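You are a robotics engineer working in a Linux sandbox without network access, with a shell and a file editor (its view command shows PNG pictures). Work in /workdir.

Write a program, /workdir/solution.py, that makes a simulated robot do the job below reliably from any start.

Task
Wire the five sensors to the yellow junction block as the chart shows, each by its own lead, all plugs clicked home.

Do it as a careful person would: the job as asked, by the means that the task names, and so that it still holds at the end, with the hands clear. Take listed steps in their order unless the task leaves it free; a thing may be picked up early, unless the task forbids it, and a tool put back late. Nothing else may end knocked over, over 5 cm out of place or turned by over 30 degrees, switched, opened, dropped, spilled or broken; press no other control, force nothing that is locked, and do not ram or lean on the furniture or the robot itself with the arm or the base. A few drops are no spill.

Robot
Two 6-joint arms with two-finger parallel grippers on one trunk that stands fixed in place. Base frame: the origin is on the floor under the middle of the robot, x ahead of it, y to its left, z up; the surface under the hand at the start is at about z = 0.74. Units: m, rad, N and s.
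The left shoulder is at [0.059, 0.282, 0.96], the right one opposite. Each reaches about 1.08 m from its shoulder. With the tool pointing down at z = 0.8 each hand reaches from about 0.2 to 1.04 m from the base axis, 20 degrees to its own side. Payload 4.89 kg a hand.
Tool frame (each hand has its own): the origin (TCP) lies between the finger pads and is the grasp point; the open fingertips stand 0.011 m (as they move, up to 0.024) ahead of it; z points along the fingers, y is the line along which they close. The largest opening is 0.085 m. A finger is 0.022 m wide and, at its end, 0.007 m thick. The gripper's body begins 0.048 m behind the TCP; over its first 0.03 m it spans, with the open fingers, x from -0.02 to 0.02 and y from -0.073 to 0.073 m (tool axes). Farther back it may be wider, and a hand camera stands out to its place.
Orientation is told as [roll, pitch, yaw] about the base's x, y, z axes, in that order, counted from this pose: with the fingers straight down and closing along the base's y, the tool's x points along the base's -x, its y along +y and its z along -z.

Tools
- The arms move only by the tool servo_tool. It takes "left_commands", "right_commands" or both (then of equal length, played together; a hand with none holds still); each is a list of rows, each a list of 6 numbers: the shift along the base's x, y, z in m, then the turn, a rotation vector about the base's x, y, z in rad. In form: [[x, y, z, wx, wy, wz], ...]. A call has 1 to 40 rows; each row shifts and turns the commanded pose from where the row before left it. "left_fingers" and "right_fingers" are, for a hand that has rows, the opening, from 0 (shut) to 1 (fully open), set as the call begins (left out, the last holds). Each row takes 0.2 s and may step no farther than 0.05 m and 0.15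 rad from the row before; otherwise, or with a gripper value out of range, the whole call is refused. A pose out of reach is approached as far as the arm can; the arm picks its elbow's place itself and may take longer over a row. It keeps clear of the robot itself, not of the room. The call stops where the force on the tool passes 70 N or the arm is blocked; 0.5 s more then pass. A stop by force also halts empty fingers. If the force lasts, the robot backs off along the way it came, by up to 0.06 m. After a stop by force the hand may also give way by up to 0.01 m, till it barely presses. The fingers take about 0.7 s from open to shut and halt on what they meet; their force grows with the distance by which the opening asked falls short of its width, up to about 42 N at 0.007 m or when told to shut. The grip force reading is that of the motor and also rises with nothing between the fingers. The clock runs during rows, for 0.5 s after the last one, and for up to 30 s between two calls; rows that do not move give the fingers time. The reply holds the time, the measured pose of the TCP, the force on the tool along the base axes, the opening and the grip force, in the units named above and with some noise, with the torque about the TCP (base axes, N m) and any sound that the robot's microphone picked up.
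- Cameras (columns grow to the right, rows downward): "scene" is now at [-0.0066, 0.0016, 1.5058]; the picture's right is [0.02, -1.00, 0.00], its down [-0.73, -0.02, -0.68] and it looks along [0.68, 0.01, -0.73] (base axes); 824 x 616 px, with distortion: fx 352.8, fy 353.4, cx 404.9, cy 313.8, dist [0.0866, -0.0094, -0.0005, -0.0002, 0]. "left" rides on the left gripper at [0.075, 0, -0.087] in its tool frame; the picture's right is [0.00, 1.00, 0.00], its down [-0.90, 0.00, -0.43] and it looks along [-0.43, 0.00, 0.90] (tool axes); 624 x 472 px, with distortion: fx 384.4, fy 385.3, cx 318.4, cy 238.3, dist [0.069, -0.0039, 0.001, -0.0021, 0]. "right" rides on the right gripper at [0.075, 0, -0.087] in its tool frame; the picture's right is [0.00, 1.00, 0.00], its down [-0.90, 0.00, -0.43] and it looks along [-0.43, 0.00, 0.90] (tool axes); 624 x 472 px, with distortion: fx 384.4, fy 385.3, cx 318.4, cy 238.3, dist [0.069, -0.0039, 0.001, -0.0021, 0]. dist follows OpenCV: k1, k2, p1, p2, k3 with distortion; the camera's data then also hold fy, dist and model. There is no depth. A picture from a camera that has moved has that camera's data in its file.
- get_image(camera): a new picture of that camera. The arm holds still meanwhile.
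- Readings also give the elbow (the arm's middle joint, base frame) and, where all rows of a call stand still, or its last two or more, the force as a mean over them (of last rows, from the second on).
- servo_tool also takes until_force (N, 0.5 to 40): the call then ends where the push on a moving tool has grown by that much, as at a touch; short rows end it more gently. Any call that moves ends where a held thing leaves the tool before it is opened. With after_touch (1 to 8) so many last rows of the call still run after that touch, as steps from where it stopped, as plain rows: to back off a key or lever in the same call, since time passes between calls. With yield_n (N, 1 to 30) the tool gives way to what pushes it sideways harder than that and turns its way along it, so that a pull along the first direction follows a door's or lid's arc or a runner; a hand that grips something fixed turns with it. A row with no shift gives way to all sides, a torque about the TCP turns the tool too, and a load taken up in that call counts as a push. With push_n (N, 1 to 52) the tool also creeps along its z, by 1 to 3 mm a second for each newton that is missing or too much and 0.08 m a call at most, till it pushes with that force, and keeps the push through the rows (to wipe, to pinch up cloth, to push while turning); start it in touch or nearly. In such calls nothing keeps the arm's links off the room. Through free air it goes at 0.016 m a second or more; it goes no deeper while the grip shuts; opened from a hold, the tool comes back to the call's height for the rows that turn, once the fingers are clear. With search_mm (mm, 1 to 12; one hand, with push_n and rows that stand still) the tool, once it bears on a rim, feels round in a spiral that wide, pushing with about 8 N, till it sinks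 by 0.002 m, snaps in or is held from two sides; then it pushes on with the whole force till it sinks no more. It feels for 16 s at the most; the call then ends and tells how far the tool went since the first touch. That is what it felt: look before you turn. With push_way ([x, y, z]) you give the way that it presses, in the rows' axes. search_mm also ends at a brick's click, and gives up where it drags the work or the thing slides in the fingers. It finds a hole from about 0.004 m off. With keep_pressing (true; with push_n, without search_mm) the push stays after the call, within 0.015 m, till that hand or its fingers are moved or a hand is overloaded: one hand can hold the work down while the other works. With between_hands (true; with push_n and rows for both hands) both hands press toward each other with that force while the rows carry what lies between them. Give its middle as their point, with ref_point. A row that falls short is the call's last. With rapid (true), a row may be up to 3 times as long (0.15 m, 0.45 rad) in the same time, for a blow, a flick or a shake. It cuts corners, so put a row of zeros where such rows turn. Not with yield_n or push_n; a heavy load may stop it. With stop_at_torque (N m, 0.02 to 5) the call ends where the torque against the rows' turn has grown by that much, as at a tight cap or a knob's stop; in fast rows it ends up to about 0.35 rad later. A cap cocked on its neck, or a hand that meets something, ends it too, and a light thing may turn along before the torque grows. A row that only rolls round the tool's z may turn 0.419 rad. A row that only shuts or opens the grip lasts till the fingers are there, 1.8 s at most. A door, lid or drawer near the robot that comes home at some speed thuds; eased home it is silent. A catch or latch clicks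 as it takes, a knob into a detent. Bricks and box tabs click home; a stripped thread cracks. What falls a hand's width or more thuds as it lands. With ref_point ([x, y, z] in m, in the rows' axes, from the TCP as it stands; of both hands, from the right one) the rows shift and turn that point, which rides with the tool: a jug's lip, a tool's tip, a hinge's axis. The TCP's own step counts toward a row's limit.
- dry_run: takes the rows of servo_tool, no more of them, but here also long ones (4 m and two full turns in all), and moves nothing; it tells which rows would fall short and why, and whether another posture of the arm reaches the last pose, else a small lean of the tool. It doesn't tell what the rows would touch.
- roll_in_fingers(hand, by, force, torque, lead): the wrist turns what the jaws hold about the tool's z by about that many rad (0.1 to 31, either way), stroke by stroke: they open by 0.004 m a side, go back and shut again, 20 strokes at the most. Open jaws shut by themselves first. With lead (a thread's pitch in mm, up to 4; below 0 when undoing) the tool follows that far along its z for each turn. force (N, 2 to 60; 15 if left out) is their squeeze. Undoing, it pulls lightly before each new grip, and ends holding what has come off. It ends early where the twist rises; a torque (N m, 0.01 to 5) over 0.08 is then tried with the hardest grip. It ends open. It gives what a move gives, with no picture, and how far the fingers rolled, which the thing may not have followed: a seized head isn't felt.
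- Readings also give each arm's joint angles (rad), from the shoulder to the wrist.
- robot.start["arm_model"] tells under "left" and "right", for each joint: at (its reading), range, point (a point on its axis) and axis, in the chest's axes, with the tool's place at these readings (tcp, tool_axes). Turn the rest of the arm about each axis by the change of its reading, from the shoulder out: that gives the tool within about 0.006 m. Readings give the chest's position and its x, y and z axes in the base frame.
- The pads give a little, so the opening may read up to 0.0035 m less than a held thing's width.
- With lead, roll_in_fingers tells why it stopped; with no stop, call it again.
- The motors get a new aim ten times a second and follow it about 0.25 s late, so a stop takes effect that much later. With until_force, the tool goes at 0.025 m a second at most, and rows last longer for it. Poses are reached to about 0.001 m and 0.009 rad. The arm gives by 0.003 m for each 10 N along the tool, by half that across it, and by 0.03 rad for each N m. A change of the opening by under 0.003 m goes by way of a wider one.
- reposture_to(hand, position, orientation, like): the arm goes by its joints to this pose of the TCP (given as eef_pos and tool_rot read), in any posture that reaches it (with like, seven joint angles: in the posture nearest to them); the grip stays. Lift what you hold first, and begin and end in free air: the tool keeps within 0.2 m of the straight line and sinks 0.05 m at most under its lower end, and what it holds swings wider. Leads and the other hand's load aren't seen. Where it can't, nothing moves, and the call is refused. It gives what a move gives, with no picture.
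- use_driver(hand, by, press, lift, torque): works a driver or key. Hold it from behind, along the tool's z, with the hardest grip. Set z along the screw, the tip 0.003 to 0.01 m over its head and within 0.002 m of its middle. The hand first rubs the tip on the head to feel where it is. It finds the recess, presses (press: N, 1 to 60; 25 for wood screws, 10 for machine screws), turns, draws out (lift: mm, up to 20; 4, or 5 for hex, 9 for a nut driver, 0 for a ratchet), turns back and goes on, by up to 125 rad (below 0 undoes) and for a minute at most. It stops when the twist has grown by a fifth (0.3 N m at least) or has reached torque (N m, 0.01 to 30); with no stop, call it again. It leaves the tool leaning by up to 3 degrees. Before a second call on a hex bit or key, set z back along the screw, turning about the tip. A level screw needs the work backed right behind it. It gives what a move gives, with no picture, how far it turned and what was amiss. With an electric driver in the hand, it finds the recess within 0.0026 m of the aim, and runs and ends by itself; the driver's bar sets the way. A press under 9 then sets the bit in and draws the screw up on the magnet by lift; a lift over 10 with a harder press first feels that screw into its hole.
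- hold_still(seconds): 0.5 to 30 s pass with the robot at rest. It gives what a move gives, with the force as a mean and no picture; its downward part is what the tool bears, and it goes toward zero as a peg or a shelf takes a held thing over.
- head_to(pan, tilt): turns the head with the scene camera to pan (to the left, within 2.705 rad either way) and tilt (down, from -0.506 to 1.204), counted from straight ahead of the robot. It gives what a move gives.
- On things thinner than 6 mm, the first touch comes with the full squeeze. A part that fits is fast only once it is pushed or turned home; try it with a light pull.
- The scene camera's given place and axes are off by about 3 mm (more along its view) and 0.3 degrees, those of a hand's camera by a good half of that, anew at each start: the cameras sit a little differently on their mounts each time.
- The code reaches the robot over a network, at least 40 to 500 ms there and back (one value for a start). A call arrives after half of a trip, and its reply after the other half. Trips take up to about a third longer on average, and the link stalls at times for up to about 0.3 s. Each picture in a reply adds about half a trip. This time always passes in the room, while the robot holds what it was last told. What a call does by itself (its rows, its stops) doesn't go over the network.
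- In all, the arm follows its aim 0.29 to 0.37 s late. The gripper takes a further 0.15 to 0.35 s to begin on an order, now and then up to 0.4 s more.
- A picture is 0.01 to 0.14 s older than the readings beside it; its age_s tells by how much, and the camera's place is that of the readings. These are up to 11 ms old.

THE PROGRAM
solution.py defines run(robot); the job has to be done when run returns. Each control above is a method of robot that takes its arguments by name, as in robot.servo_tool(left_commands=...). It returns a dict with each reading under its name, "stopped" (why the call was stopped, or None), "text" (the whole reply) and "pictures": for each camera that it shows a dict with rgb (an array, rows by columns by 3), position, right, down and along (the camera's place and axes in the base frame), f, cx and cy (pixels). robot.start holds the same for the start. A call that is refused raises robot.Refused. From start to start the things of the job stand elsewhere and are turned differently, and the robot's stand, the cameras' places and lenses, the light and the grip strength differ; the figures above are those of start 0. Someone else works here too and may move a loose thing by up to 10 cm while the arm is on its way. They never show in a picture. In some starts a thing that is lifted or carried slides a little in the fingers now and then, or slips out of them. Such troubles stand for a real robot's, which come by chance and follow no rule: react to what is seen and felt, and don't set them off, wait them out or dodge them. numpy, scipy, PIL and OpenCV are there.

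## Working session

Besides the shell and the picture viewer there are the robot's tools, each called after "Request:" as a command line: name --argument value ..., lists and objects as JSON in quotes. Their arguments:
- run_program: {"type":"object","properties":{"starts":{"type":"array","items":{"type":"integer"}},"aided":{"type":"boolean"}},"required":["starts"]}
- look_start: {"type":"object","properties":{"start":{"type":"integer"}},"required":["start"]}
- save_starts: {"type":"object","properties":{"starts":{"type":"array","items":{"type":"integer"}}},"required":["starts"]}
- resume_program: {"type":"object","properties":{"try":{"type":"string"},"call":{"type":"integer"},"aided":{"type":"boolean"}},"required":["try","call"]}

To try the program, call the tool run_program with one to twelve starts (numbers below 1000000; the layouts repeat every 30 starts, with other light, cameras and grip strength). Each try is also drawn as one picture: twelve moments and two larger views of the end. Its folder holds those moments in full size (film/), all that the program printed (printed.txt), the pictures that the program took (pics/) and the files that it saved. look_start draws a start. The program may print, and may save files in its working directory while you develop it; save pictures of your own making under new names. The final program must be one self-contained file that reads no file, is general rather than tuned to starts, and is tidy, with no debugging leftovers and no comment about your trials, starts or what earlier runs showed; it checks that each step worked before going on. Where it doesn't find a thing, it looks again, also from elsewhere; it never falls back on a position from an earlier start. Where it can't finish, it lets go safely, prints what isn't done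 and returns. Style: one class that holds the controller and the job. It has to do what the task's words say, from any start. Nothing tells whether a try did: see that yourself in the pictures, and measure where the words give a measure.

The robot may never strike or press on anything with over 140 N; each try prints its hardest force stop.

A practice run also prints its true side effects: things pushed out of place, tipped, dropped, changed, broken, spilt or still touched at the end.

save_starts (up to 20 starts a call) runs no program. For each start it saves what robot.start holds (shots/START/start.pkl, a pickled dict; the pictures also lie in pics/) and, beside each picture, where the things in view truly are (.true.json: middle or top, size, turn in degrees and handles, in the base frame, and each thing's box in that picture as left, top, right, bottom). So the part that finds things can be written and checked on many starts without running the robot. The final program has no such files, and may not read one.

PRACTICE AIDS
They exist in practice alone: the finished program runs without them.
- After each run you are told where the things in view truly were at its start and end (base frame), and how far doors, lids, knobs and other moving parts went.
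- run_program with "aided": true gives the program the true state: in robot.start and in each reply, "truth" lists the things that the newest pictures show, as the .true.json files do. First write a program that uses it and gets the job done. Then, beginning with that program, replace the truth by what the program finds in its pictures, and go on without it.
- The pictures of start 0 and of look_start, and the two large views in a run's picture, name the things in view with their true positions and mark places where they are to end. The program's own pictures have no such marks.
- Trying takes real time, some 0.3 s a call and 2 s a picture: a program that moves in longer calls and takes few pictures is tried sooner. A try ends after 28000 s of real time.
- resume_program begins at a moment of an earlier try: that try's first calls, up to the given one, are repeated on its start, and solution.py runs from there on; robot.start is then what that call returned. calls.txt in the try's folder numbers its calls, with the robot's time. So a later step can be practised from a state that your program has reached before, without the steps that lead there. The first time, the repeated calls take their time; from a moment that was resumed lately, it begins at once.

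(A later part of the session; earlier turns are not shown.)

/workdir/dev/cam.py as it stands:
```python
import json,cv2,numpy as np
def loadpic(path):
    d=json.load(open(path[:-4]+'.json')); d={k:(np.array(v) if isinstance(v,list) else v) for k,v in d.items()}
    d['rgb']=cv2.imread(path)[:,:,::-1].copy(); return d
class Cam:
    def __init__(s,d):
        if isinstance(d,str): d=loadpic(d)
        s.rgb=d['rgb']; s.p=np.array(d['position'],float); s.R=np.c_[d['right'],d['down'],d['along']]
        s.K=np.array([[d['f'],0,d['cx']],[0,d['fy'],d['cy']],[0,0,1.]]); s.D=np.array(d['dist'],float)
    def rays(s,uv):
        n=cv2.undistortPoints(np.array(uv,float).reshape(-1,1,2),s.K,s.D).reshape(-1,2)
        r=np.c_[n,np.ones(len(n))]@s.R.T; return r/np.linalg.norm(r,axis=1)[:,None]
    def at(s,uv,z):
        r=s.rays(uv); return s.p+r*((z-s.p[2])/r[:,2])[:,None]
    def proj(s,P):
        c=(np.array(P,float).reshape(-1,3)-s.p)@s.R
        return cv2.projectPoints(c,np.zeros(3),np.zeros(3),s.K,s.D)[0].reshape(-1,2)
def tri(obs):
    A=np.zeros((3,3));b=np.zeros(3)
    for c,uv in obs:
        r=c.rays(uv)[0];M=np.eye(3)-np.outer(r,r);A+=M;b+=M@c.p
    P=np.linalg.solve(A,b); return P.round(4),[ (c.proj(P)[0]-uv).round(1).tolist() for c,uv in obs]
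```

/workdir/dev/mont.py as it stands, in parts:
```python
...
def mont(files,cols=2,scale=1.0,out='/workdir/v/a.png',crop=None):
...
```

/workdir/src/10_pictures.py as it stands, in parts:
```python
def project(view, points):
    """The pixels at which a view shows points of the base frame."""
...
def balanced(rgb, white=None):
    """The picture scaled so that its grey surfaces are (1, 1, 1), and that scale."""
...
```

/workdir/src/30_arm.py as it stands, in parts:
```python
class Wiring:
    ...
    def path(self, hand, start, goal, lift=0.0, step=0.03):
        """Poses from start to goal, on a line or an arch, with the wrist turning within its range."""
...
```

```bash
cd /workdir; cat src/70_insert.py src/80_job.py dev/hooks.py dev/load.py dev/t5.py dev/mont.py
```

```text
    # ---------------------------------------------------------------- plugging in

    def leaning_at(self, hand, grip, key, opening=PLUG_OPENING):
        """The best bearing for a hand with this grip at a socket, or None if it has no room there."""
        spread = np.radians(np.arange(-45, 121, 7.5))
        toward, beside = self.leaning(hand, spread), self.parking_pose(other_hand(hand))
        reach, gap = self.room(hand, *self.upright_pose(grip, self.sockets[key] + SHOULDER * UP, toward), opening, key, beside)
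        reach = np.minimum(reach, self.posture(hand, *self.upright_pose(grip, self.sockets[key] + 0.14 * UP, toward)).reach)
        cost = np.abs(spread - 0.8) + 60 * np.maximum(0.018 - gap, 0) + 20 * np.maximum(0.04 - reach, 0)
        cost[(reach < 0.008) | (gap < 0.002)] = np.inf
        log("  leaning", hand, key, np.degrees(spread[cost.argmin()]), gap[cost.argmin()], reach[cost.argmin()])
        return toward[cost.argmin()] if np.isfinite(cost.min()) else None

    def depth_in(self, hand, key):
        """How deep the tip of a hand's plug is under a socket's face."""
        place, axes = self.pose(hand)
        return self.sockets[key][2] - (place + axes @ self.held[hand].seam)[2] + TIP

    def unload(self, hand):
        """Give way till the tool bears hardly any force."""
        for _ in range(3):
            force = self.force(hand)
            if np.linalg.norm(force) < 2:
                return
            self.send({hand: [np.r_[np.clip(0.00022 * force, -0.006, 0.006), 0, 0, 0], np.zeros(6)]})

    def plug_in(self, hand, key, toward):
        """Push a hand's plug into a socket till it clicks, try it with a light pull, and let go."""
        socket, grip = self.sockets[key], self.held[hand]
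        self.carry({hand: (socket + (TIP + 0.02) * UP, toward)}, step=0.012, rest=2)
        note_held(self, hand, self.picture(hand), "over")
        pose = self.upright_pose(grip, socket + (TIP + 0.004) * UP, toward)
        self.follow(hand, [pose], step=0.008, rest=2)
        self.settle(hand, *pose)
        self.shift(hand, -0.012 * UP, step=0.001, until_force=6)
        log("  touch", round(self.depth_in(hand, key), 4), self.force(hand))
        self.check_grips()
        if self.depth_in(hand, key) > 0.003:
            self.shift(hand, -0.022 * UP, step=0.001, until_force=22)
        else:
            tip = self.aim[hand][1] @ (grip.seam + TIP * grip.way)
            self.send({hand: [np.zeros(6)] * 5}, push_n=25, search_mm=6, push_way=[0, 0, -1], ref_point=tip.tolist())
        clicked = self.heard("snap")
        log("  push", clicked, round(self.depth_in(hand, key), 4), self.force(hand), (self.stance(hand)[0] - socket)[:2].round(4))
        self.unload(hand)
        depth = self.depth_in(hand, key)
        fast = not self.shift(hand, 0.008 * UP, step=0.001, until_force=4)
        log("  pull", fast, round(depth, 4), round(self.depth_in(hand, key), 4), self.force(hand))
        if not (fast and (clicked or depth > 0.0085)) or self.heard("pop"):
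            grip.failures += 1
            grip.sound = grip.failures < 2
            self.shift(hand, 0.03 * UP, step=0.003)
            raise Trouble(f"the {grip.colour} plug did not click home")
        self.unload(hand)
        self.plugged[key] = grip.colour
        self.let_go(hand)

    def unplug(self, hand, key):
        """Grip a plug that stands in a socket, and pull it out."""
        toward = self.leaning_at(hand, USUAL_GRIP, key)
        if toward is None:
            raise Trouble(f"the {hand} hand has no room at a {key[0]}")
        plug = Record(colour=self.plugged[key], seam=self.sockets[key] + SHOULDER * UP, way=-UP)
        place, axes = self.upright_pose(USUAL_GRIP, plug.seam, toward)
        self.opening[hand] = PLUG_OPENING
        self.travel(hand, place - 0.06 * axes[:, 2], axes)
        self.follow(hand, [(place, axes)], step=0.006, rest=2, until_force=10)
        self.settle(hand, place, axes, 0.0008)
        self.grip(hand, plug)
        self.shift(hand, 0.03 * UP, step=0.002, until_force=25)
        if self.depth_in(hand, key) > 0 or not self.holding(hand):
            self.unload(hand)
            self.let_go(hand)
            raise Trouble(f"the {plug.colour} plug does not come out")
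        del self.plugged[key]
        self.carry({hand: (plug.seam + 0.1 * UP, toward)})

    # ---------------------------------------------------------------- the job

    def waiting_stance(self, hand, key):
        """Where a hand holds its plug while the other hand works at a socket."""
        left = dot(self.sockets[key] - self.centre, self.axes[:, 1])
        return self.local(0.05, left + 0.2 * side_of(hand), 0.2), self.leaning(hand, 1.0)

    def connect_first(self, keys):
        """With both plugs of a lead held, plug the one for the sensor in; a bad grip is first made anew."""
        keys = dict(zip(HANDS, sorted(keys, key=lambda key: -dot(self.sockets[key], self.axes[:, 1]))))
        bearings = {hand: self.leaning_at(hand, self.held[hand], keys[hand]) for hand in HANDS}
        for hand in HANDS:
            if not self.held[hand].sound or bearings[hand] is None:
                return self.take_hanging(hand, *self.give_up(hand))
        hand = next(hand for hand in HANDS if keys[hand][0] == "sensor")
        other, socket = other_hand(hand), self.sockets[keys[hand]]
        if np.linalg.norm(self.stance(hand)[0] - socket) > 0.1:
            self.carry(self.abreast((self.stance(hand)[0] + self.stance(other)[0]) * [0.5, 0.5, 0] + (self.table + 0.26) * UP))
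            self.carry({hand: (socket + 0.15 * UP, bearings[hand]), other: self.waiting_stance(other, keys[hand])}, step=0.025)
        self.plug_in(hand, keys[hand], bearings[hand])

    def connect_second(self, hand, key, tied):
        """Plug the held plug of a lead in, whose other plug stands in a socket."""
        toward = self.leaning_at(hand, self.held[hand], key)
        if toward is None or not self.held[hand].sound:
            self.carry({hand: self.waiting_stance(hand, tied)})
            return self.unplug(other_hand(hand), tied)
        self.make_way_for(hand)
        if np.linalg.norm(self.stance(hand)[0] - self.sockets[key]) > 0.1:
            self.carry({hand: (self.sockets[key] + 0.16 * UP, toward)})
        self.plug_in(hand, key, toward)

    def next_step(self, wiring):
        """Do what comes next, going by what the hands hold and what is plugged in."""
        begun = [grip.colour for grip in self.held.values()]
        begun += [colour for colour, keys in wiring.items() if sum(key in self.plugged for key in keys) == 1]
        if not begun:
            return self.fetch_lead([colour for colour in wiring if colour not in self.plugged.values()])
        free, tied = sorted(wiring[begun[0]], key=lambda key: key in self.plugged)
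        log("STEP", begun[0], list(self.held), tied in self.plugged)
        if len(self.held) == 2:
            self.connect_first(wiring[begun[0]])
        elif not self.held:
            hand = HANDS[int(self.sockets[tied][1] < 0)]
            self.make_way_for(hand)
            self.unplug(hand, tied)
        elif tied in self.plugged:
            self.connect_second(next(iter(self.held)), free, tied)
        else:
            keeper = next(iter(self.held))
            self.take_hanging(other_hand(keeper), *self.let_hang(keeper))

    def recover(self):
        """After a step that failed: note what has slipped out, and draw empty hands back."""
        self.hanging = []
        for hand in HANDS:
            if hand in self.held and not self.holding(hand):
                del self.held[hand]
            if hand not in self.held:
                self.opening[hand] = max(self.opening[hand], PLUG_OPENING)
                self.shift(hand, -0.06 * self.aim[hand][1][:, 2], step=0.015)

    def do_job(self):
        wiring = self.survey()
        self.spots = [(0.03, 0.31, 0.52), (0.03, -0.31, 0.52)]
        self.spots += [(ahead, side * left, 0.42) for ahead, left in ((-0.05, 0.1), (0.18, 0.36), (-0.05, 0.42), (0.05, 0.58)) for side in (1, -1)]
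        failures = 0
        while failures < 10 and len(self.plugged) < 2 * len(wiring):
            try:
                self.next_step(wiring)
            except Trouble as trouble:
                log("TROUBLE", trouble)
                failures += 1
                self.recover()
        if not self.held:
            self.look_at(self.local(0.06, 0, 0.06), 0.4, "left", downward=1.57)
            for hand in HANDS:
                self.park(hand)


def run(robot):
    Wiring(robot).do_job()


# ---- dev hooks
import pickle, traceback, time as _time
np.set_printoptions(suppress=True, linewidth=250, precision=4)
_W = [None]; _T = [None]; _calls = [0]; _held = []
def log(*a):
    t = _W[0].reading.get("time", 0) if _W[0] else 0
    with open("log.txt", "a") as f: print("%6.1f c%d" % (t, _calls[0]), *[_short(x) for x in a], file=f)
def _short(x):
    if isinstance(x, Record): return "{" + " ".join(k + "=" + str(_short(v)) for k, v in vars(x).items() if k not in ("view", "act", "axes")) + "}"
    if isinstance(x, (float, np.floating)): return round(float(x), 4)
    if isinstance(x, list): return [_short(y) for y in x]
    return x
def _truth(w, colour):
    T = _T[0] or []
    if isinstance(T, dict): T = T.get("things", [])
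    return [t for t in T if t["name"] == colour + " plug"]
def note_held(w, hand, view, tag):
    h = w.held[hand]
    _held.append(dict(view=_slim(view), held=Record(**vars(h)), hand=hand, tag=tag, pose=w.pose(hand), truth=_truth(w, h.colour), call=_calls[0], width=w.reading[hand + "_width"]))
    pickle.dump(_held, open("held.pkl", "wb"))
    P, R = w.pose(hand); c = P + R @ (h.seam - 0.006 * h.way)
    for t in sorted(_truth(w, h.colour), key=lambda t: np.linalg.norm(t["centre"] - c))[:1]:
        log("  held", tag, ((t["centre"] - c) @ R * 1000).round(1), "tilt", np.degrees(np.arccos(abs((R @ h.way)[2]))).round(1), t["tilt"], "width", w.reading[hand + "_width"])
_hang = []
def note_hanging(w, views, seam, plug):
    colour = next(iter(w.held.values())).colour
    T = sorted(_truth(w, colour), key=lambda t: np.linalg.norm(t["centre"] - seam))[:1]
    _hang.append(dict(views=[_slim(v) for v in views], seam=seam, plug=plug, truth=T, colour=colour))
    pickle.dump(_hang, open("hang.pkl", "wb"))
    if plug and T:
        log("  hang off", ((plug.seam - seam) * 1000).round(0), "err", ((plug.seam - 0.006 * plug.way - T[0]["centre"]) * 1000).round(1), "tilt", np.degrees(np.arccos(abs(plug.way[2]))).round(1), T[0]["tilt"], "doubt", plug.doubt)
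    else: log("  hang", plug, seam, [(t["centre"], t["tilt"]) for t in T])
class _Counted:
    def __init__(s, r): s._r = r; s.start = r.start; s.Refused = r.Refused
    def __getattr__(s, n):
        f = getattr(s._r, n)
        def g(**k):
            _calls[0] += 1
            r = f(**k)
            if "truth" in r: _T[0] = r["truth"]
            extra = [l for l in r.get("text", "").splitlines() if l.startswith("heard") or "short by" in l]
            if (r.get("stopped") and "until_force" not in k and "push_n" not in k) or [e for e in extra if e != "heard: snap"]: log("   !", (r.get("stopped") or "")[:90], extra)
            return r
        return g
def run(robot):
    w = Wiring(_Counted(robot)); _W[0] = w
    try:
        w.do_job()
    except Exception:
        log(traceback.format_exc()); print(traceback.format_exc()[-300:])
    pickle.dump({k: x for k, x in vars(w).items() if k not in ("robot", "reading", "lying")}, open("state.pkl", "wb"))
    print("plugged", len(w.plugged), "t", w.reading.get("time"))
def _slim(view):
    v = Record(**{k: x for k, x in vars(view).items() if k not in ("image", "layers")}); v.clear = v.clear.astype(bool); return v
_lying = []
def note_lying(w, views, near, plug):
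    T = sorted(_truth(w, near.colour), key=lambda t: np.linalg.norm(t["centre"] - near.seam))[:1]
    near = Record(**{k: x for k, x in vars(near).items() if k != "view"})
    _lying.append(dict(views=[_slim(v) for v in views], near=near, plug=plug, truth=T, table=w.table))
    pickle.dump(_lying, open("lying.pkl", "wb"))
    if plug and T:
        log("  fit", plug.colour, "err", ((plug.seam - 0.006 * plug.way - T[0]["centre"]) * 1000).round(1), "tilt", np.degrees(np.arccos(abs(plug.way[2]))).round(1), T[0]["tilt"], "doubt", plug.doubt)
    else: log("  fit", plug)
import glob,pickle,json,sys,time,numpy as np
def log(*a): print(*a)
src=''.join(open(f).read() for f in sorted(glob.glob('/workdir/src/*.py')))
exec(compile(src,'sol','exec'),globals())
class Fake:
    def __init__(s,n): s.start=pickle.load(open(f'/workdir/shots/{n}/start.pkl','rb'))
from mont import mont
from cam import loadpic
np.set_printoptions(suppress=True,linewidth=200)
def show(v,P): return (np.clip(sample(v,v.image,P),0,1.3)*190).astype(np.uint8)[...,::-1].copy()
def survey(n):
    V,c,a,_=pickle.load(open(f'/workdir/runs/009_start{n}/views.pkl','rb'))
    w=Wiring(Fake(n)); w.sockets,w.mount,w.table,w.centre,w.axes,w.solids=pickle.load(open(f'/workdir/runs/009_start{n}/w.pkl','rb'))
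    for v in V[1:]: w.place_view(v,w.mount[v.camera]); v.layers={}
    return w,V
exec(open('/workdir/dev/load.py').read())
import cv2
from cam import Cam
def world(n):
    w=Wiring(Fake(n)); st=w.reading
    v=w.view_of("scene",st['pictures']['scene'])
    px=blobs(colour_layer(v,"yellow")>0.5,150)[0]; P=at_height(v,px,0.74+0.7*BLOCK_HEIGHT); m=P.mean(0)
    c=np.array([round((m[0]-0.016+0.008)/0.05)*0.05+0.016,round(m[1]/0.05)*0.05,0.74]); w.centre=c
    w.sockets={(k,i):c+[a,(2-i)*0.056,h] for k,a,h in (("port",0,0.032),("sensor",0.134,0.062)) for i in range(5)}
    foot=c+[0.134,0,0]
    w.solids=[box(w.local(-0.006,0,0.016),[0.026,0.147,0.016]),box(foot+UP*0.031,[0.018,0.138,0.031]),box(foot+[0.036,0,0.015],[0.018,0.152,0.015])]
    w.chart=[box(w.local(0.36,0,0.13),[0.06,0.32,0.14])]
    w.aim={h:w.parking_pose(h) for h in HANDS}
    T={}
    for cam in ('scene','left','right'):
        for t in json.load(open(f'/workdir/shots/{n}/pics/000_{cam}.true.json'))['things']: T[(t['name'],tuple(t['centre']))]=t
    plugs={}
    for t in T.values():
        if t['name'].endswith('plug'):
            way=level(np.radians(t['yaw']+90)); cen=np.array(t['centre'])
            if way[1]*(cen[1]-c[1])>0: way=-way
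            plugs.setdefault(t['name'][:-5],[]).append(Record(colour=t['name'][:-5],seam=np.r_[cen[:2],0.7475]+0.006*way,way=way,doubt=0.05))
    return w,plugs
if __name__=='__main__':
  out=[]
  def log(*a): out.append(a)
  for n in range(30):
    w,plugs=world(n); line=f"{n} {w.centre[:2].round(2)}"
    for c,ps in plugs.items():
        plans=w.grasp_plans(ps,np.zeros((0,3)))
        if not plans: line+=f" | {c} NONE {[(p.seam-w.centre)[:2].round(3) for p in ps]}"; continue
        p=min(plans,key=lambda p:p.cost)
        place,axes=w.grasp_pose(p.plug,p.slant)
        w.held={p.hand:Record(seam=(p.plug.seam-place)@axes,way=p.plug.way@axes)}; w.aim[p.hand]=(place,axes)
        w.meeting(p.hand); m=out[-1]; w.held={}; w.aim={h:w.parking_pose(h) for h in HANDS}
        line+=f" | {c[:3]} {p.hand[0]}{np.degrees(p.slant):.0f}{'n' if p.opening<0.025 else ''} {m[1][0]:.2f},{m[1][1]:.2f} r{m[1][5]*100:.0f} g{m[2]*100:.0f}"
    print(line)
import sys,cv2,numpy as np,glob,os
def mont(files,cols=2,scale=1.0,out='/workdir/v/a.png',crop=None):
    ims=[]
    for f in files:
        im=cv2.imread(f) if isinstance(f,str) else f
        if crop: im=im[crop[1]:crop[3],crop[0]:crop[2]]
        im=cv2.resize(im,None,fx=scale,fy=scale,interpolation=cv2.INTER_AREA if scale<1 else cv2.INTER_CUBIC)
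        if isinstance(f,str): cv2.putText(im,os.path.basename(f)[:-4],(4,14),0,0.5,(0,255,255),1)
        ims.append(im)
    h=max(i.shape[0] for i in ims); w=max(i.shape[1] for i in ims)
    rows=-(-len(ims)//cols)
    M=np.zeros((h*rows,w*cols,3),np.uint8)
    for k,i in enumerate(ims): M[k//cols*h:k//cols*h+i.shape[0],k%cols*w:k%cols*w+i.shape[1]]=i
    cv2.imwrite(out,M)
if __name__=='__main__':
    mont(sys.argv[3:],int(sys.argv[1]),float(sys.argv[2]))
```

```bash
cd /workdir; cat src/15_rings.py src/17_chart.py src/40_survey.py; cat old/src_L/20_plugs.py | sed -n 1,140p
```

```text
def ring_scores(view, points, step):
    """How well each point of a sheet matches the middle of a socket's light ring."""
    count = round(0.0125 / step)
    radius = step * np.hypot(*np.mgrid[-count:count + 1, -count:count + 1])
    pattern = np.clip((RING_RADIUS - radius) / 0.0006 + 0.5, 0, 1) - 0.6 * np.clip((HOLE_RADIUS - radius) / 0.0006 + 0.5, 0, 1)
    drawn = np.minimum(sample(view, np.ascontiguousarray(view.image[..., 2]), points), 1.0)
    drawn = cv2.copyMakeBorder(drawn, count, count, count, count, cv2.BORDER_REPLICATE)
    scores = cv2.matchTemplate(drawn, pattern.astype(np.float32), cv2.TM_CCOEFF_NORMED)
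    contrast = cv2.matchTemplate(drawn, (pattern - pattern.mean()).astype(np.float32), cv2.TM_CCORR) / pattern.var() / pattern.size
    return scores * np.clip(contrast / 0.15, 0, 1)


def find_row(views, centre, axes, reach):
    """The middle and the bearing of the row of sockets near a point, and how well it matches."""
    step = 0.001
    points = sheet(centre, axes[:, 0], axes[:, 1], reach, reach + 2.5 * SOCKET_PITCH, step)
    scores = np.mean([cv2.dilate(np.maximum(ring_scores(v, points, step), 0), np.ones((5, 5))) for v in views], 0)
    scores = cv2.GaussianBlur(scores, (0, 0), 1.5)
    best = (0.0, centre, 0.0)
    for turn in np.radians(np.arange(-15, 15.1, 0.5)):
        pitch = SOCKET_PITCH / step * np.array([-np.sin(turn), np.cos(turn)])
        total = sum(np.roll(scores, np.round(k * pitch).astype(int), (0, 1)) for k in range(-2, 3)) / SOCKETS
        peak = np.unravel_index(np.argmax(total), total.shape)
        if total[peak] > best[0]:
            best = (total[peak], points[peak], bearing(axes[:, 0]) + turn)
    return best


def ring_pixel(view, near, reach=0.005):
    """The pixel of the middle of the ring that lies near a point, or None."""
    step = 0.0002
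    points = sheet(near, level(0), level(np.pi / 2), reach + 0.013, reach + 0.013, step)
    inner = slice(round(0.013 / step), -round(0.013 / step))
    scores = ring_scores(view, points, step)[inner, inner]
    weights = np.maximum(scores - 0.97 * scores.max(), 0)
    rim = near + RING_RADIUS * level(np.arange(8) * np.pi / 4)
    if scores.max() < 0.6 or sample(view, view.clear, rim).min() < 0.5:
        return None
    return project(view, np.tensordot(weights, points[inner, inner]) / weights.sum())


def row_of_sockets(middle, turn):
    """The sockets of a row, from the robot's left to its right."""
    return middle + np.outer(np.arange(2, -3, -1) * SOCKET_PITCH, level(turn + np.pi / 2))




def chart_bars(view):
    """The two ends (pixels) of the chart's bar of each bright colour, or None."""
    bright = [colour for colour in LEADS if colour != "black"]
    options = []
    for colour in bright:
        bars = []
        for pixels in blobs(colour_layer(view, colour) > 0.4, 40)[:8]:
            middle, way = long_axis(pixels)
            along, across = (pixels - middle) @ way, (pixels - middle) @ [-way[1], way[0]]
            if 6 < np.ptp(along) / (np.ptp(across) + 1) < 16:
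                ends = middle + np.outer([along.min() - 0.5, along.max() + 0.5], way)
                bars.append(ends[np.argsort(-bearing(rays(view, ends)))])
        options.append(bars)
    best, least = None, 0.35
    for bars in itertools.product(*options):
        bars = np.array(bars)
        spans = bars[:, 1] - bars[:, 0]
        length = np.linalg.norm(spans.mean(0))
        unlike = np.abs(spans - spans.mean(0)).max() / length + max(np.ptp(bars.mean(1), axis=0).max() / length - 1.3, 0)
        if unlike < least:
            best, least = dict(zip(bright, bars)), unlike
    return best


def chart_pose(view):
    """The chart's middle bar, its down and right, and the colours of its rows; or None."""
    bars = chart_bars(view)
    if bars is None:
        return None
    order = sorted(bars, key=lambda colour: -rays(view, bars[colour].mean(0))[2])
    pixels = np.array([bars[colour] for colour in order])
    ways = rays(view, pixels).mean(0)
    guess = view.place + unit(ways.sum(0)) * BAR_LENGTH / np.linalg.norm(ways[1] - ways[0])

    def frame(values):
        yaw, lean = values[3:]
        return values[:3], -np.cos(lean) * UP - np.sin(lean) * level(yaw), level(yaw - np.pi / 2)

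    def along_bars(values, rows, shares):
        middle, down, right = frame(values)
        return middle + (np.array(rows)[:, None, None] - 2) * ROW_PITCH * down + np.array(shares)[:, None] * BAR_LENGTH * right

    for black in range(5):
        rows = [row for row in range(5) if row != black]
        fit = least_squares(lambda values: (project(view, along_bars(values, rows, [-0.5, 0.5])) - pixels).ravel(), np.r_[guess, 0, 0.5])
        dark = sample(view, colour_layer(view, "black"), along_bars(fit.x, [black], np.linspace(-0.45, 0.45, 30))).mean()
        if np.abs(fit.fun).max() < 3 and dark > 0.6:
            middle, down, right = frame(fit.x)
            return Record(middle=middle, down=down, right=right, colours=order[:black] + ["black"] + order[black:])
    return None


def ink_on(view, points):
    """How dark the print is at each point of a sheet, from 0 to 1; None if a part is hidden."""
    if sample(view, view.clear, points).min() < 0.5:
        return None
    grey = sample(view, np.ascontiguousarray(view.image[..., 1]), points)
    paper, dark = np.percentile(grey, [85, 1.5])
    return np.clip((paper - grey) / max(paper - dark, 1e-3), 0, 1).astype(np.float32)


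def cut_out(ink):
    """The letters in a cell of the chart, without the margin and the ruled lines."""
    marks = cv2.morphologyEx((ink > 0.55).astype(np.uint8), cv2.MORPH_OPEN, np.ones((4, 2)))
    return ink[ndimage.find_objects(marks)[0]] if marks.any() else ink


def likeness(letters, label, sizes):
    """How well cut-out letters, drawn at the best of these sizes, match somewhere on a label."""
    patterns = (np.pad(cv2.resize(letters, size, interpolation=cv2.INTER_AREA), 2) for size in sizes)
    return max(cv2.matchTemplate(label, cv2.GaussianBlur(pattern, (0, 0), 1.2), cv2.TM_CCOEFF_NORMED).max() for pattern in patterns)


def pairing(scores):
    """The column that goes with each row of a table of scores, or None if that is in doubt."""
    totals = sorted((scores[range(len(scores)), order].sum(), order) for order in itertools.permutations(range(len(scores))))
    log("pairing", totals[-1], totals[-1][0] - totals[-2][0])
    return totals[-1][1] if totals[-1][0] - totals[-2][0] > 0.1 else None
    # ---------------------------------------------------------------- the block, the sensors and the chart

    def find_block(self):
        """Find the yellow block roughly, with the head camera."""
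        for pan in (None, 0.0, 0.45, -0.45):
            if pan is not None:
                self.reading = self.robot.head_to(pan=pan, tilt=0.83)
            view = self.picture("scene")
            for pixels in blobs(colour_layer(view, "yellow") > 0.5, 150):
                points = at_height(view, pixels, self.table + 0.7 * BLOCK_HEIGHT)
                middle, way = long_axis(points)
                if 0.24 < np.ptp(points @ way) < 0.36 and np.linalg.norm(middle[:2]) < 1.1:
                    self.axes = axes_from(UP, np.cross(way * np.sign(way[1]), UP))
                    self.centre = np.r_[middle[:2], self.table] + 0.008 * self.axes[:, 0]
                    self.solids = [box(self.local(0.08, 0, 0.03), [0.13, 0.2, 0.04], self.axes)]
                    self.chart = [box(self.local(0.4, 0, 0.13), [0.14, 0.45, 0.14], self.axes)]
                    return
        raise Trouble("the yellow block is not to be seen")

    def measure_sockets(self, views):
        """Fit the two rows of sockets and the seats of both hand cameras to the rings in these views."""
        rows = []
        for guess, reach in ((self.local(0, 0, BLOCK_HEIGHT), 0.05), (self.local(0.15, 0, SENSOR_HEIGHT), 0.08)):
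            score, middle, turn = find_row(views, guess, self.axes, reach)
            if score < 0.45:
                raise Trouble("the sockets are not to be seen")
            rows.append(np.r_[middle, turn])
        first = np.r_[rows[0], rows[1], np.zeros(12)]
        spread = np.r_[[1, 1, 0.0002, 1, 1, 1, 1, 1], ([0.0015] * 3 + [0.004] * 3) * 2]

        def unpack(values):
            self.mount = dict(zip(HANDS, values[8:].reshape(2, 6)))
            for view in views:
                self.place_view(view, self.mount[view.camera])
            return np.concatenate([row_of_sockets(row[:3], row[3]) for row in values[:8].reshape(2, 4)])

        def misfit(values):
            sockets = unpack(values)
            errors = [(project(view, sockets[k]) - pixel) / 0.25 for view, k, pixel in seen]
            return np.r_[np.ravel(errors), (values - first) / spread, (values[6] - values[2] - SENSOR_HEIGHT + BLOCK_HEIGHT) / 0.001]

        values = first
        for reach in (0.006, 0.003):
            seen = [(view, k, ring_pixel(view, socket, reach)) for k, socket in enumerate(unpack(values)) for view in views]
            seen = [sighting for sighting in seen if sighting[2] is not None]
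            if len(seen) < 5 * len(views):
                raise Trouble("too few sockets are to be seen")
            values = least_squares(misfit, values, x_scale=1e-3, loss="soft_l1").x
        error = np.median(np.abs(misfit(values)[:2 * len(seen)]))
        log("sockets", values[:8].round(4), (values[8:] * 1000).round(1), len(seen), error)
        if error > 3:
            raise Trouble("the views of the sockets do not agree")
        self.sockets = dict(zip(itertools.product(("port", "sensor"), range(SOCKETS)), unpack(values)))
        self.table = values[2] - BLOCK_HEIGHT
        self.centre, self.axes = np.r_[values[:2], self.table], axes_from(UP, level(values[3]))
        foot, axes = np.r_[values[4:6], self.table], axes_from(UP, level(values[7]))
        self.solids = [box(self.local(-0.006, 0, BLOCK_HEIGHT / 2), [0.026, 0.147, BLOCK_HEIGHT / 2], self.axes),
                       box(foot + UP * SENSOR_HEIGHT / 2, [0.018, 0.138, SENSOR_HEIGHT / 2], axes),
                       box(foot + axes @ [0.036, 0, 0.015], [0.018, 0.152, 0.015], axes)]


    def label_sheet(self, key):
        """The points of a socket's label: on a sensor's front, or on the block before a port."""
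        ahead, left = self.axes[:, 0], self.axes[:, 1]
        if key[0] == "sensor":
            return sheet(self.sockets[key] - 0.0175 * ahead - 0.016 * UP, -UP, -left, 0.009, 0.025, 0.0005)
        return sheet(self.sockets[key] - 0.0235 * ahead, -ahead, -left, 0.009, 0.009, 0.0004)

    def match_chart(self, view, chart, label_views):
        """For each colour on the chart, the sensor and the port whose labels match its row; or None."""
        found = []
        for kind, offset, half in (("sensor", -0.165, 0.06), ("port", 0.139, 0.026)):
            cells = [chart.middle + ((row - 2) * ROW_PITCH - 0.0065) * chart.down + offset * chart.right for row in range(SOCKETS)]
            cells = [ink_on(view, sheet(cell, chart.down, chart.right, 0.0185, half, 0.0008)) for cell in cells]
            labels = [[ink_on(other, self.label_sheet((kind, k))) for other in label_views] for k in range(SOCKETS)]
            labels = [[label for label in seen if label is not None] for seen in labels]
            if any(cell is None for cell in cells) or not all(labels):
                return None
            cells = [cut_out(cell) for cell in cells]
            if kind == "sensor":
                sizes = [[(width, min(round(width * len(cell) / len(cell.T)), 30)) for width in range(64, 86, 3)] for cell in cells]
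            else:
                sizes = [list(itertools.product((14, 17, 20, 23), (27, 30)))] * len(cells)
            scores = [max(([likeness(cell, label, size) for cell, size in zip(cells, sizes)] for label in seen), key=max) for seen in labels]
            order = pairing(np.array(scores).T)
            if order is None:
                return None
            found.append([(kind, k) for k in order])
        return dict(zip(chart.colours, zip(*found)))

    def read_chart(self, label_views):
        """Find the chart, note it as an obstacle, and read which lead joins which sockets."""
        spot, chart = self.local(0.33, 0, 0.12), None
        for hand, distance, aside in (("left", 0.56, 0), ("right", 0.5, 0), ("left", 0.5, 0.2), ("right", 0.5, -0.2),
                                      ("left", 0.44, 0), ("right", 0.6, 0)):
            target = spot + (aside * self.axes[:, 1] if chart is None else 0)
            view = self.look_at(target, distance, hand, along=unit(self.axes[:, 0] - 0.75 * UP), downward=0, raised=0.05)
            seen = chart_pose(view)
            if seen is None:
                continue
            chart = seen
            spot = chart.middle - 0.024 * chart.right
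            back = np.cross(UP, chart.right)
            self.chart = [box(spot - 0.033 * chart.down, [0.005, 0.215, 0.155], axes_from(-chart.down, back)),
                          box(np.r_[spot[:2], self.table + 0.05] + 0.07 * back, [0.06, 0.21, 0.06], axes_from(UP, back))]
            wiring = self.match_chart(view, chart, label_views)
            if wiring:
                return wiring
        raise Trouble("the chart cannot be read")

    def survey(self):
        """Measure the sockets from several sides with both hands, then read the chart."""
        for hand in HANDS:
            self.park(hand)
        self.find_block()
        views, middle = [], self.local(0.062, 0, 0.04)
        for extra in (0.0, 0.04):
            for hand, side in zip(HANDS, (1, -1)):
                views.append(self.look_at(middle, 0.28 + extra, hand, along=0.7 * self.axes[:, 0] - UP, downward=0, raised=0.06))
                views += [self.look_at(middle, 0.27 + extra, hand, downward=side * toward, raised=0.0) for toward in (1.57, -1.4)]
            try:
                self.measure_sockets(views)
                return self.read_chart(views)
            except Trouble as trouble:
                reason = trouble
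        raise reason


def plug_cover(view, ways, seam, way, blur):
    """For rays of a view, how much of each meets a plug's coloured part, its metal, and what lies behind it."""
    side = np.cross(way, ways)
    sine = np.maximum(np.linalg.norm(side, axis=-1), 0.05)
    cosine, offset = dot(ways, way), view.place - seam
    across = np.abs(dot(side, offset)) / sine
    along = (dot(offset, way) - cosine * dot(ways, offset)) / sine ** 2

    def edge(margin):
        return 0.5 + 0.5 * np.tanh(margin / blur)

    def chord(radius):
        return np.sqrt(np.maximum(radius ** 2 - across ** 2, 1e-10)) / sine

    def cylinder(radius, first, last):
        spread = chord(radius) * np.abs(cosine)
        return edge(radius - across) * edge((along + spread - first) * sine) * edge((last - along + spread) * sine)

    thick = cylinder(PLUG_RADIUS, BODY_END, SHOULDER)
    body = thick * edge((chord(PLUG_RADIUS) * cosine - along) * sine)
    coloured = body + (1 - thick) * cylinder(SLEEVE_RADIUS, SLEEVE_END, BODY_END + 0.005)
    metal = thick - body + (1 - thick) * cylinder(NOSE_RADIUS, SHOULDER - 0.005, TIP)
    return coloured, metal, (1 - coloured) * edge(SLEEVE_END - along)


def plug_pixels(view, seam, way, margin):
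    """The pixels on and near a plug that nothing of the robot hides, and their share of all."""
    ends = project(view, [seam + SLEEVE_END * way, seam + TIP * way]).round().astype(int)
    scale = view.lens[0, 0] / dot(seam - view.place, view.axes[:, 2])
    width = int(np.clip(2 * (PLUG_RADIUS + margin) * scale, 1, 200))
    mask = cv2.line(np.zeros(view.clear.shape, np.uint8), tuple(ends[0].tolist()), tuple(ends[1].tolist()), 1, width)
    rows, columns = np.nonzero(mask * view.clear)
    return rows, columns, len(rows) / (width * np.linalg.norm(ends[1] - ends[0]) + np.pi * width ** 2 / 4)


def plug_misfit(view, colour, seam, way):
    """A function that compares a view with a plug near this pose; None if the view does not show that place."""
    rows, columns, share = plug_pixels(view, seam, way, 0.005)
    if len(rows) < 100 or share < 0.8:
        return None
    ways, shown = rays(view, np.c_[columns, rows]), colour_layer(view, colour)[rows, columns]
    blur = max(1.2 * np.linalg.norm(seam - view.place) / view.lens[0, 0], 0.0006)
    coloured = plug_cover(view, ways, seam, way, blur)[0]
    if np.percentile(view.image[rows, columns].max(-1)[coloured < 0.5], 70) < 0.5:
        return None

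    def misfit(seam, way):
        cover, metal, behind = plug_cover(view, ways, seam, way, blur)
        if colour == "black":
            cover, behind = cover + 0.35 * metal, behind + 0.4 * metal
        return (cover - shown) * (1 - 0.9 * np.minimum(behind, 1)) / np.sqrt(max(coloured.sum(), 1))

    return misfit


def fit_plug(views, plug):
    """Refine a lying plug's pose: on its level from one view, freely from several. Its doubt is the share that does not fit."""
    misfits = [plug_misfit(view, plug.colour, plug.seam, plug.way) for view in views]
    if None in misfits:
        return None
    side = unit(np.cross(UP, plug.way))
    steps = np.array([unit(plug.way * [1, 1, 0]), side, UP])

    def pose(values):
        values = np.r_[values, 0, 0]
        return plug.seam + values[[0, 1, 3]] @ steps, unit(plug.way + 40 * (values[2] * side + values[4] * np.cross(plug.way, side)))

    values = least_squares(lambda v: np.concatenate([misfit(*pose(v)) for misfit in misfits]), np.zeros(3 if len(views) == 1 else 5),
                           x_scale=1e-3, loss="soft_l1", f_scale=0.012, max_nfev=15).x
    seam, way = pose(values)
    return Record(colour=plug.colour, seam=seam, way=way, doubt=max(np.sum(misfit(seam, way) ** 2) for misfit in misfits))


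def lying_plugs(view, colour, near, reach, free):
    """The plugs of a colour that lie flat within reach of a point, the surest first."""
    step = 0.001
    points = sheet(near, level(0), level(np.pi / 2), reach, reach, step)
    drawn = sample(view, colour_layer(view, colour), points)
    drawn[(points - view.place) @ view.axes[:, 2] < 0.05] = 0
    thick, wide = (cv2.blur(drawn, (size, size)) for size in (11, 35))
    hopeful = (thick > 0.62) & (wide < 0.72)
    hopeful[hopeful] = free(points[hopeful])
    headings = np.radians(np.arange(0, 360, 6))
    marks = [(s, t, 1 / 9) for s in (-0.022, -0.0125, -0.003) for t in (-0.0045, 0, 0.0045)]
    marks += [(-0.030, 0, 0.25), (-0.039, 0, 0.2), (0.005, 0, -0.2), (0.009, 0, -0.1), (0.029, 0, -0.1)]
    marks += [(s, side * t, -0.09) for s, t in ((-0.02, 0.011), (-0.005, 0.011), (-0.034, 0.0085), (0.017, 0.0085)) for side in (-1, 1)]
    marks = np.array(marks)
    offsets = (marks[:, 0, None] + 0.0125) * level(headings)[:, None] + marks[:, 1, None] * level(headings + np.pi / 2)[:, None]
    spots = points[::2, ::2][hopeful[::2, ::2]][:4000]
    if not len(spots):
        return []
    scores = sample(view, colour_layer(view, colour), spots[:, None, None] + offsets) @ marks[:, 2]
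    plugs = []
    for _ in range(8):
        spot, turn = np.unravel_index(np.argmax(scores), scores.shape)
        if scores[spot, turn] < 0.6:
            break
        scores[np.linalg.norm(spots - spots[spot], axis=1) < 0.014] = 0
        ways = level(headings[turn] + np.array([0, np.pi]))
        plugs += filter(None, (fit_plug([view], Record(colour=colour, seam=spots[spot] + 0.0125 * way, way=way)) for way in ways))
    return distinct(plug for plug in plugs if plug.doubt < (0.2 if colour == "black" else 0.3))


def middle_of(plug):
    return plug.seam + BODY_END / 2 * plug.way


def distinct(plugs):
    """The plugs by their doubt, each only once."""
    kept = []
    for plug in sorted(plugs, key=lambda plug: plug.doubt):
        if all(np.linalg.norm(middle_of(plug) - middle_of(other)) > 0.013 for other in kept):
            kept.append(plug)
    return kept


def lead_points(view, colour, z):
    """Where the thin things of a colour lie, if they lie at this height: points, and the number of each one's piece."""
    mask = (colour_layer(view, colour) > 0.35).astype(np.uint8)
    size = int(0.024 * view.lens[0, 0] / (view.place[2] - z)) | 1
    broad = cv2.morphologyEx(np.maximum(mask, view.clear < 0.5), cv2.MORPH_OPEN, np.ones((size, size), np.uint8))
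    _, labels, stats, _ = cv2.connectedComponentsWithStats(mask * (1 - cv2.dilate(broad, np.ones((7, 7), np.uint8))))
    rows, columns = np.nonzero((labels > 0) & (stats[labels, 4] > 25))
    if not len(rows):
        return np.zeros((0, 3)), rows
    return at_height(view, np.c_[columns, rows], z), labels[rows, columns]
```

```bash
cd /workdir; ls runs | tail -22; for s in 5 13; do grep -E "hang|held|touch|push|pull|TROUBLE|STEP" runs/021_start$s/log.txt | cut -c1-170 | head -32; echo; done; python - <<'E'
import pickle,sys
sys.path.insert(0,'dev')
H=pickle.load(open('runs/021_start5/hang.pkl','rb'))
print(H[0]['truth'])
E
```

```text
013_start5
014_start13
014_start5
015_start5
016_start5
017_start13
017_start18
017_start5
018_start13
018_start18
018_start24
019_start18
020_start0
020_start18
020_start24
020_start5
021_start0
021_start13
021_start17
021_start18
021_start23
021_start5
  83.5 c28   held grip [-0.2  0.1 -0. ] tilt 90.0 90 width 0.0148
  86.0 c29 STEP red ['left'] False
 112.0 c37   hang off [ 50.  40. -32.] err [  7.9   3.8 -28.4] tilt 0.0 3 doubt 0.6217
 112.0 c37 TROUBLE the hanging red plug is not seen clearly
 114.6 c38 STEP red ['left'] False
 139.5 c47   hang off [31. 21. -4.] err [ 0.8  1.6 -0. ] tilt 0.0 5 doubt 0.112
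 142.7 c49   hang off [31. 22. -4.] err [ 1.   2.2 -0.8] tilt 0.0 5 doubt 0.1178
 153.2 c55   held grip [ 0.8 -0.3 -1.5] tilt 0.5 4 width 0.0143
 153.2 c55 STEP red ['left', 'right'] False
 165.2 c59   held over [ 0.6  0.2 -1.4] tilt 0.1 4 width 0.0143
 174.1 c64   touch 0.0028 [ 0.3 -0.5  0.9]
 178.2 c65   push True 0.0136 [-1.7 -0.4  2.7] [0.0021 0.0016]
 181.1 c67   pull True 0.0136 0.0135 [-0.5 -1.4 -1.1]
 185.1 c69 STEP red ['left'] True
 195.0 c73   held over [-0.1 -0.1  0.3] tilt 0.3 1 width 0.0147
 204.1 c78   touch 0.0057 [-0.3 -1.   5.1]
 209.3 c79   push True 0.0143 [-0.3 -1.1  0. ] [ 0.0002 -0.0002]
 210.8 c80   pull True 0.0143 0.0143 [ 0.4 -0.3 -0.5]
 236.2 c90   held grip [ 0.  -0.4  0.3] tilt 90.0 90 width 0.0149
 238.7 c91 STEP green ['left'] False
 265.1 c99   hang off [22. 32. -1.] err [ 1.2  2.2 -0.6] tilt 0.0 2 doubt 0.1724
 268.2 c101   hang off [23. 33. -2.] err [ 1.6  2.9 -1.6] tilt 0.0 2 doubt 0.1709
 276.0 c105   held grip [ 1.2  0.6 -3.9] tilt 0.2 2 width 0.0149
 276.0 c105 STEP green ['left', 'right'] False
 285.8 c109   held over [-0.5 -0.9  0.2] tilt 0.2 0 width 0.0149
 293.7 c113   touch 0.0064 [-2.   1.   2.7]
 298.9 c114   push True 0.0143 [-4.4  0.2 24.9] [-0.001   0.0002]
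 305.3 c118   pull True 0.0143 0.0143 [-0.3  1.1  0.4]
 309.3 c120 STEP green ['right'] True
 318.1 c124   held over [ 1.2  0.  -3.3] tilt 0.4 2 width 0.0149
 327.2 c129   touch 0.0038 [ 0.2 -0.5  0.7]
 330.8 c130   push False 0.0037 [1.3 0.7 0.7] [-0.0006 -0.0005]

  88.0 c30   held grip [-0.5  0.4  0.1] tilt 90.0 90 width 0.0148
  90.8 c31 STEP red ['left'] False
 117.7 c39   hang off [21. 27. -2.] err [ 0.9  1.3 -1.8] tilt 0.0 3 doubt 0.0979
 120.8 c41   hang off [22. 28. -2.] err [ 1.2  1.7 -2.3] tilt 0.0 3 doubt 0.0994
 131.3 c47   held grip [ 0.4 -0.2 -3.1] tilt 0.1 2 width 0.0144
 131.3 c47 STEP red ['left', 'right'] False
 141.4 c51   held over [ 0.5 -0.3 -3.3] tilt 0.1 2 width 0.0144
 150.8 c56   touch 0.0028 [1.2 0.5 1.3]
 157.0 c57   push True 0.0138 [-0.1  0.7  3.2] [0.0026 0.0022]
 161.1 c60   pull True 0.0137 0.0137 [-1.2 -1.  -1.8]
 166.4 c63 STEP red ['left'] True
 175.8 c67   held over [ 0.1  0.1 -0. ] tilt 0.3 1 width 0.0148
 182.6 c70   touch 0.0059 [0.3 0.6 3.5]
 187.5 c71   push True 0.0123 [ 0.9 -0.8  2.6] [ 0.0002 -0.0003]
 190.4 c73   pull True 0.0122 0.0122 [-0.9  0.2 -1.6]
 215.6 c83   held grip [ 0.2 -0.2 -0.6] tilt 90.0 90 width 0.0149
 218.1 c84 STEP green ['left'] False
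 244.6 c92   hang None [0.7666 0.2901 0.84  ] [([0.791, 0.3, 0.843], 5)]
 244.6 c92 TROUBLE the hanging green plug is not seen clearly
 247.2 c93 STEP green ['left'] False
 273.1 c102   hang off [30. 13. -5.] err [ 0.7  1.4 -1.9] tilt 0.0 5 doubt 0.145
 276.2 c104   hang off [31. 14. -5.] err [ 1.2  1.8 -2.5] tilt 0.0 5 doubt 0.1486
 287.0 c110   held grip [ 0.3 -0.5 -3.2] tilt 0.1 4 width 0.0141
 287.0 c110 STEP green ['left', 'right'] False
 296.9 c114   held over [-0.2  0.4 -0.1] tilt 0.2 1 width 0.0149
 306.2 c119   touch 0.0055 [ 2.  -1.2  4.1]
 311.5 c120   push True 0.0136 [-1.8 -1.2 25. ] [-0.0014 -0.    ]
 317.5 c124   pull True 0.0137 0.0136 [ 1.   0.1 -0.8]
 321.6 c126 STEP green ['right'] True
 329.9 c130   held over [ 0.5 -0.5 -3. ] tilt 0.4 4 width 0.0141
 339.2 c135   touch 0.0037 [ 0.4 -0.2  1. ]
 342.7 c136   push False 0.0037 [1.1 0.  2.5] [-0.0001 -0.0008]

[{'name': 'red plug', 'centre': [0.809, 0.177, 0.843], 'size': [0.015, 0.015, 0.055], 'yaw': 62.0, 'tilt': 3, 'foot_top_z': [0.815, 0.871]}]
```

```bash
cd /workdir; cat > dev/h1.py <<'E'
exec(open('/workdir/dev/load.py').read())
import cv2
def fat(v):
    v=Record(**vars(v)); v.image,_=balanced(v.rgb); v.layers={}; v.clear=v.clear.astype(np.float32); return v
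def cases(pat):
    out=[]
    for f in sorted(glob.glob(f'/workdir/runs/{pat}/hang.pkl')):
        H=pickle.load(open(f,'rb'))
        for i,h in enumerate(H):
            if len(h['views'])==2 and i+1<len(H) and len(H[i+1]['views'])==3: continue
            if not h['truth']: continue
            h['name']=f.split('/')[-2]+f':{i}'; out.append(h)
    return out
def crop(v,c,half=55,z=3,marks=()):
    p=project(v,c).round().astype(int); im=cv2.copyMakeBorder(v.rgb[...,::-1],200,200,200,200,0)
    p=np.clip(p,-100,700)
    im=im[p[1]+200-half:p[1]+200+half,p[0]+200-half:p[0]+200+half]
    if im.shape[:2]!=(2*half,2*half): im=np.zeros((2*half,2*half,3),np.uint8)
    im=cv2.resize(im,None,fx=z,fy=z,interpolation=cv2.INTER_CUBIC)
    for m in marks:
        q=(project(v,m)-p+half+0.5)*z; cv2.circle(im,(int(q[0]),int(q[1])),2,(0,255,255),-1)
    return im
if __name__=='__main__':
    C=cases('021*'); ims=[]
    for h in C: print(h['name'],h['colour'],len(h['views']),h['truth'][0]['tilt'],h['truth'][0]['yaw'],h['plug'] and round(h['plug'].doubt,3))
    for h in [c for c in C if len(c['views'])==3][:40:3][:5]:
        c=np.array(h['truth'][0]['centre'])
        ims+=[crop(v,c,marks=[c]) for v in h['views']]
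    mont(ims,6,0.75)
E
cd dev; python h1.py
```

```text
021_start0:1 black 3 4 48.0 0.834
021_start0:3 black 3 4 47.0 0.145
021_start0:4 black 2 36 -49.0 0.696
021_start0:5 black 2 36 -49.0 0.526
021_start0:6 black 2 36 -49.0 0.587
021_start0:7 black 2 36 -49.0 0.532
021_start0:8 black 2 36 -48.0 0.58
021_start0:9 black 2 36 -48.0 0.584
021_start0:10 black 2 36 -48.0 0.585
021_start0:11 black 2 36 -48.0 0.552
021_start0:12 black 2 36 -48.0 0.532
021_start13:1 red 3 3 89.0 0.099
021_start13:2 green 2 5 34.0 None
021_start13:4 green 3 5 34.0 0.149
021_start13:5 green 2 28 41.0 0.476
021_start13:6 green 2 28 41.0 0.482
021_start13:7 green 2 28 41.0 0.486
021_start13:8 green 2 28 41.0 0.486
021_start13:9 green 2 28 41.0 0.483
021_start13:10 green 2 28 42.0 0.493
021_start13:11 green 2 28 42.0 0.487
021_start17:1 green 3 3 101.0 0.152
021_start17:3 red 3 2 97.0 0.426
021_start17:5 red 3 3 97.0 0.104
021_start17:7 black 3 2 100.0 0.14
021_start17:9 orange 3 2 168.0 0.071
021_start17:11 blue 3 3 96.0 0.107
021_start17:12 blue 2 46 -24.0 0.559
021_start17:13 blue 2 46 -25.0 0.563
021_start17:14 blue 2 46 -24.0 0.56
021_start17:15 blue 2 46 -25.0 0.559
021_start17:16 blue 2 46 -25.0 0.557
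021_start17:17 blue 2 46 -26.0 0.549
021_start18:1 black 3 4 60.0 0.146
021_start18:2 red 2 5 111.0 0.356
021_start18:4 red 3 3 112.0 0.094
021_start18:6 green 3 3 106.0 0.119
021_start18:8 green 3 37 170.0 0.264
021_start18:10 green 3 37 170.0 0.269
021_start18:12 green 3 37 170.0 0.269
021_start18:14 green 3 37 170.0 0.269
021_start18:15 green 2 37 178.0 0.34
021_start18:16 green 2 37 179.0 0.337
021_start18:17 green 2 36 179.0 0.333
021_start18:18 green 2 36 179.0 0.341
021_start18:19 green 2 36 -180.0 0.357
021_start23:1 green 3 3 143.0 0.159
021_start23:3 black 3 3 64.0 0.161
021_start23:5 red 3 3 124.0 0.116
021_start23:7 orange 3 4 135.0 0.08
021_start23:9 blue 3 2 69.0 0.138
021_start23:10 blue 2 36 -34.0 0.539
021_start23:11 blue 2 36 -34.0 0.325
021_start23:12 blue 2 36 -35.0 0.326
021_start23:13 blue 2 36 -36.0 0.326
021_start23:14 blue 2 36 -36.0 0.321
021_start23:15 blue 2 36 -36.0 0.316
021_start23:16 blue 2 36 -36.0 0.319
021_start23:17 blue 2 36 -37.0 0.314
021_start23:18 blue 2 36 -37.0 0.309
021_start23:19 blue 2 36 -38.0 0.315
021_start5:0 red 2 3 62.0 0.622
021_start5:2 red 3 5 59.0 0.118
021_start5:4 green 3 2 96.0 0.171
021_start5:5 green 2 27 91.0 0.428
021_start5:6 green 2 27 91.0 0.422
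021_start5:7 green 2 27 91.0 0.426
021_start5:8 green 2 27 91.0 0.427
021_start5:9 green 2 27 91.0 0.426
021_start5:10 green 2 27 91.0 0.423
021_start5:11 green 2 27 91.0 0.427
```

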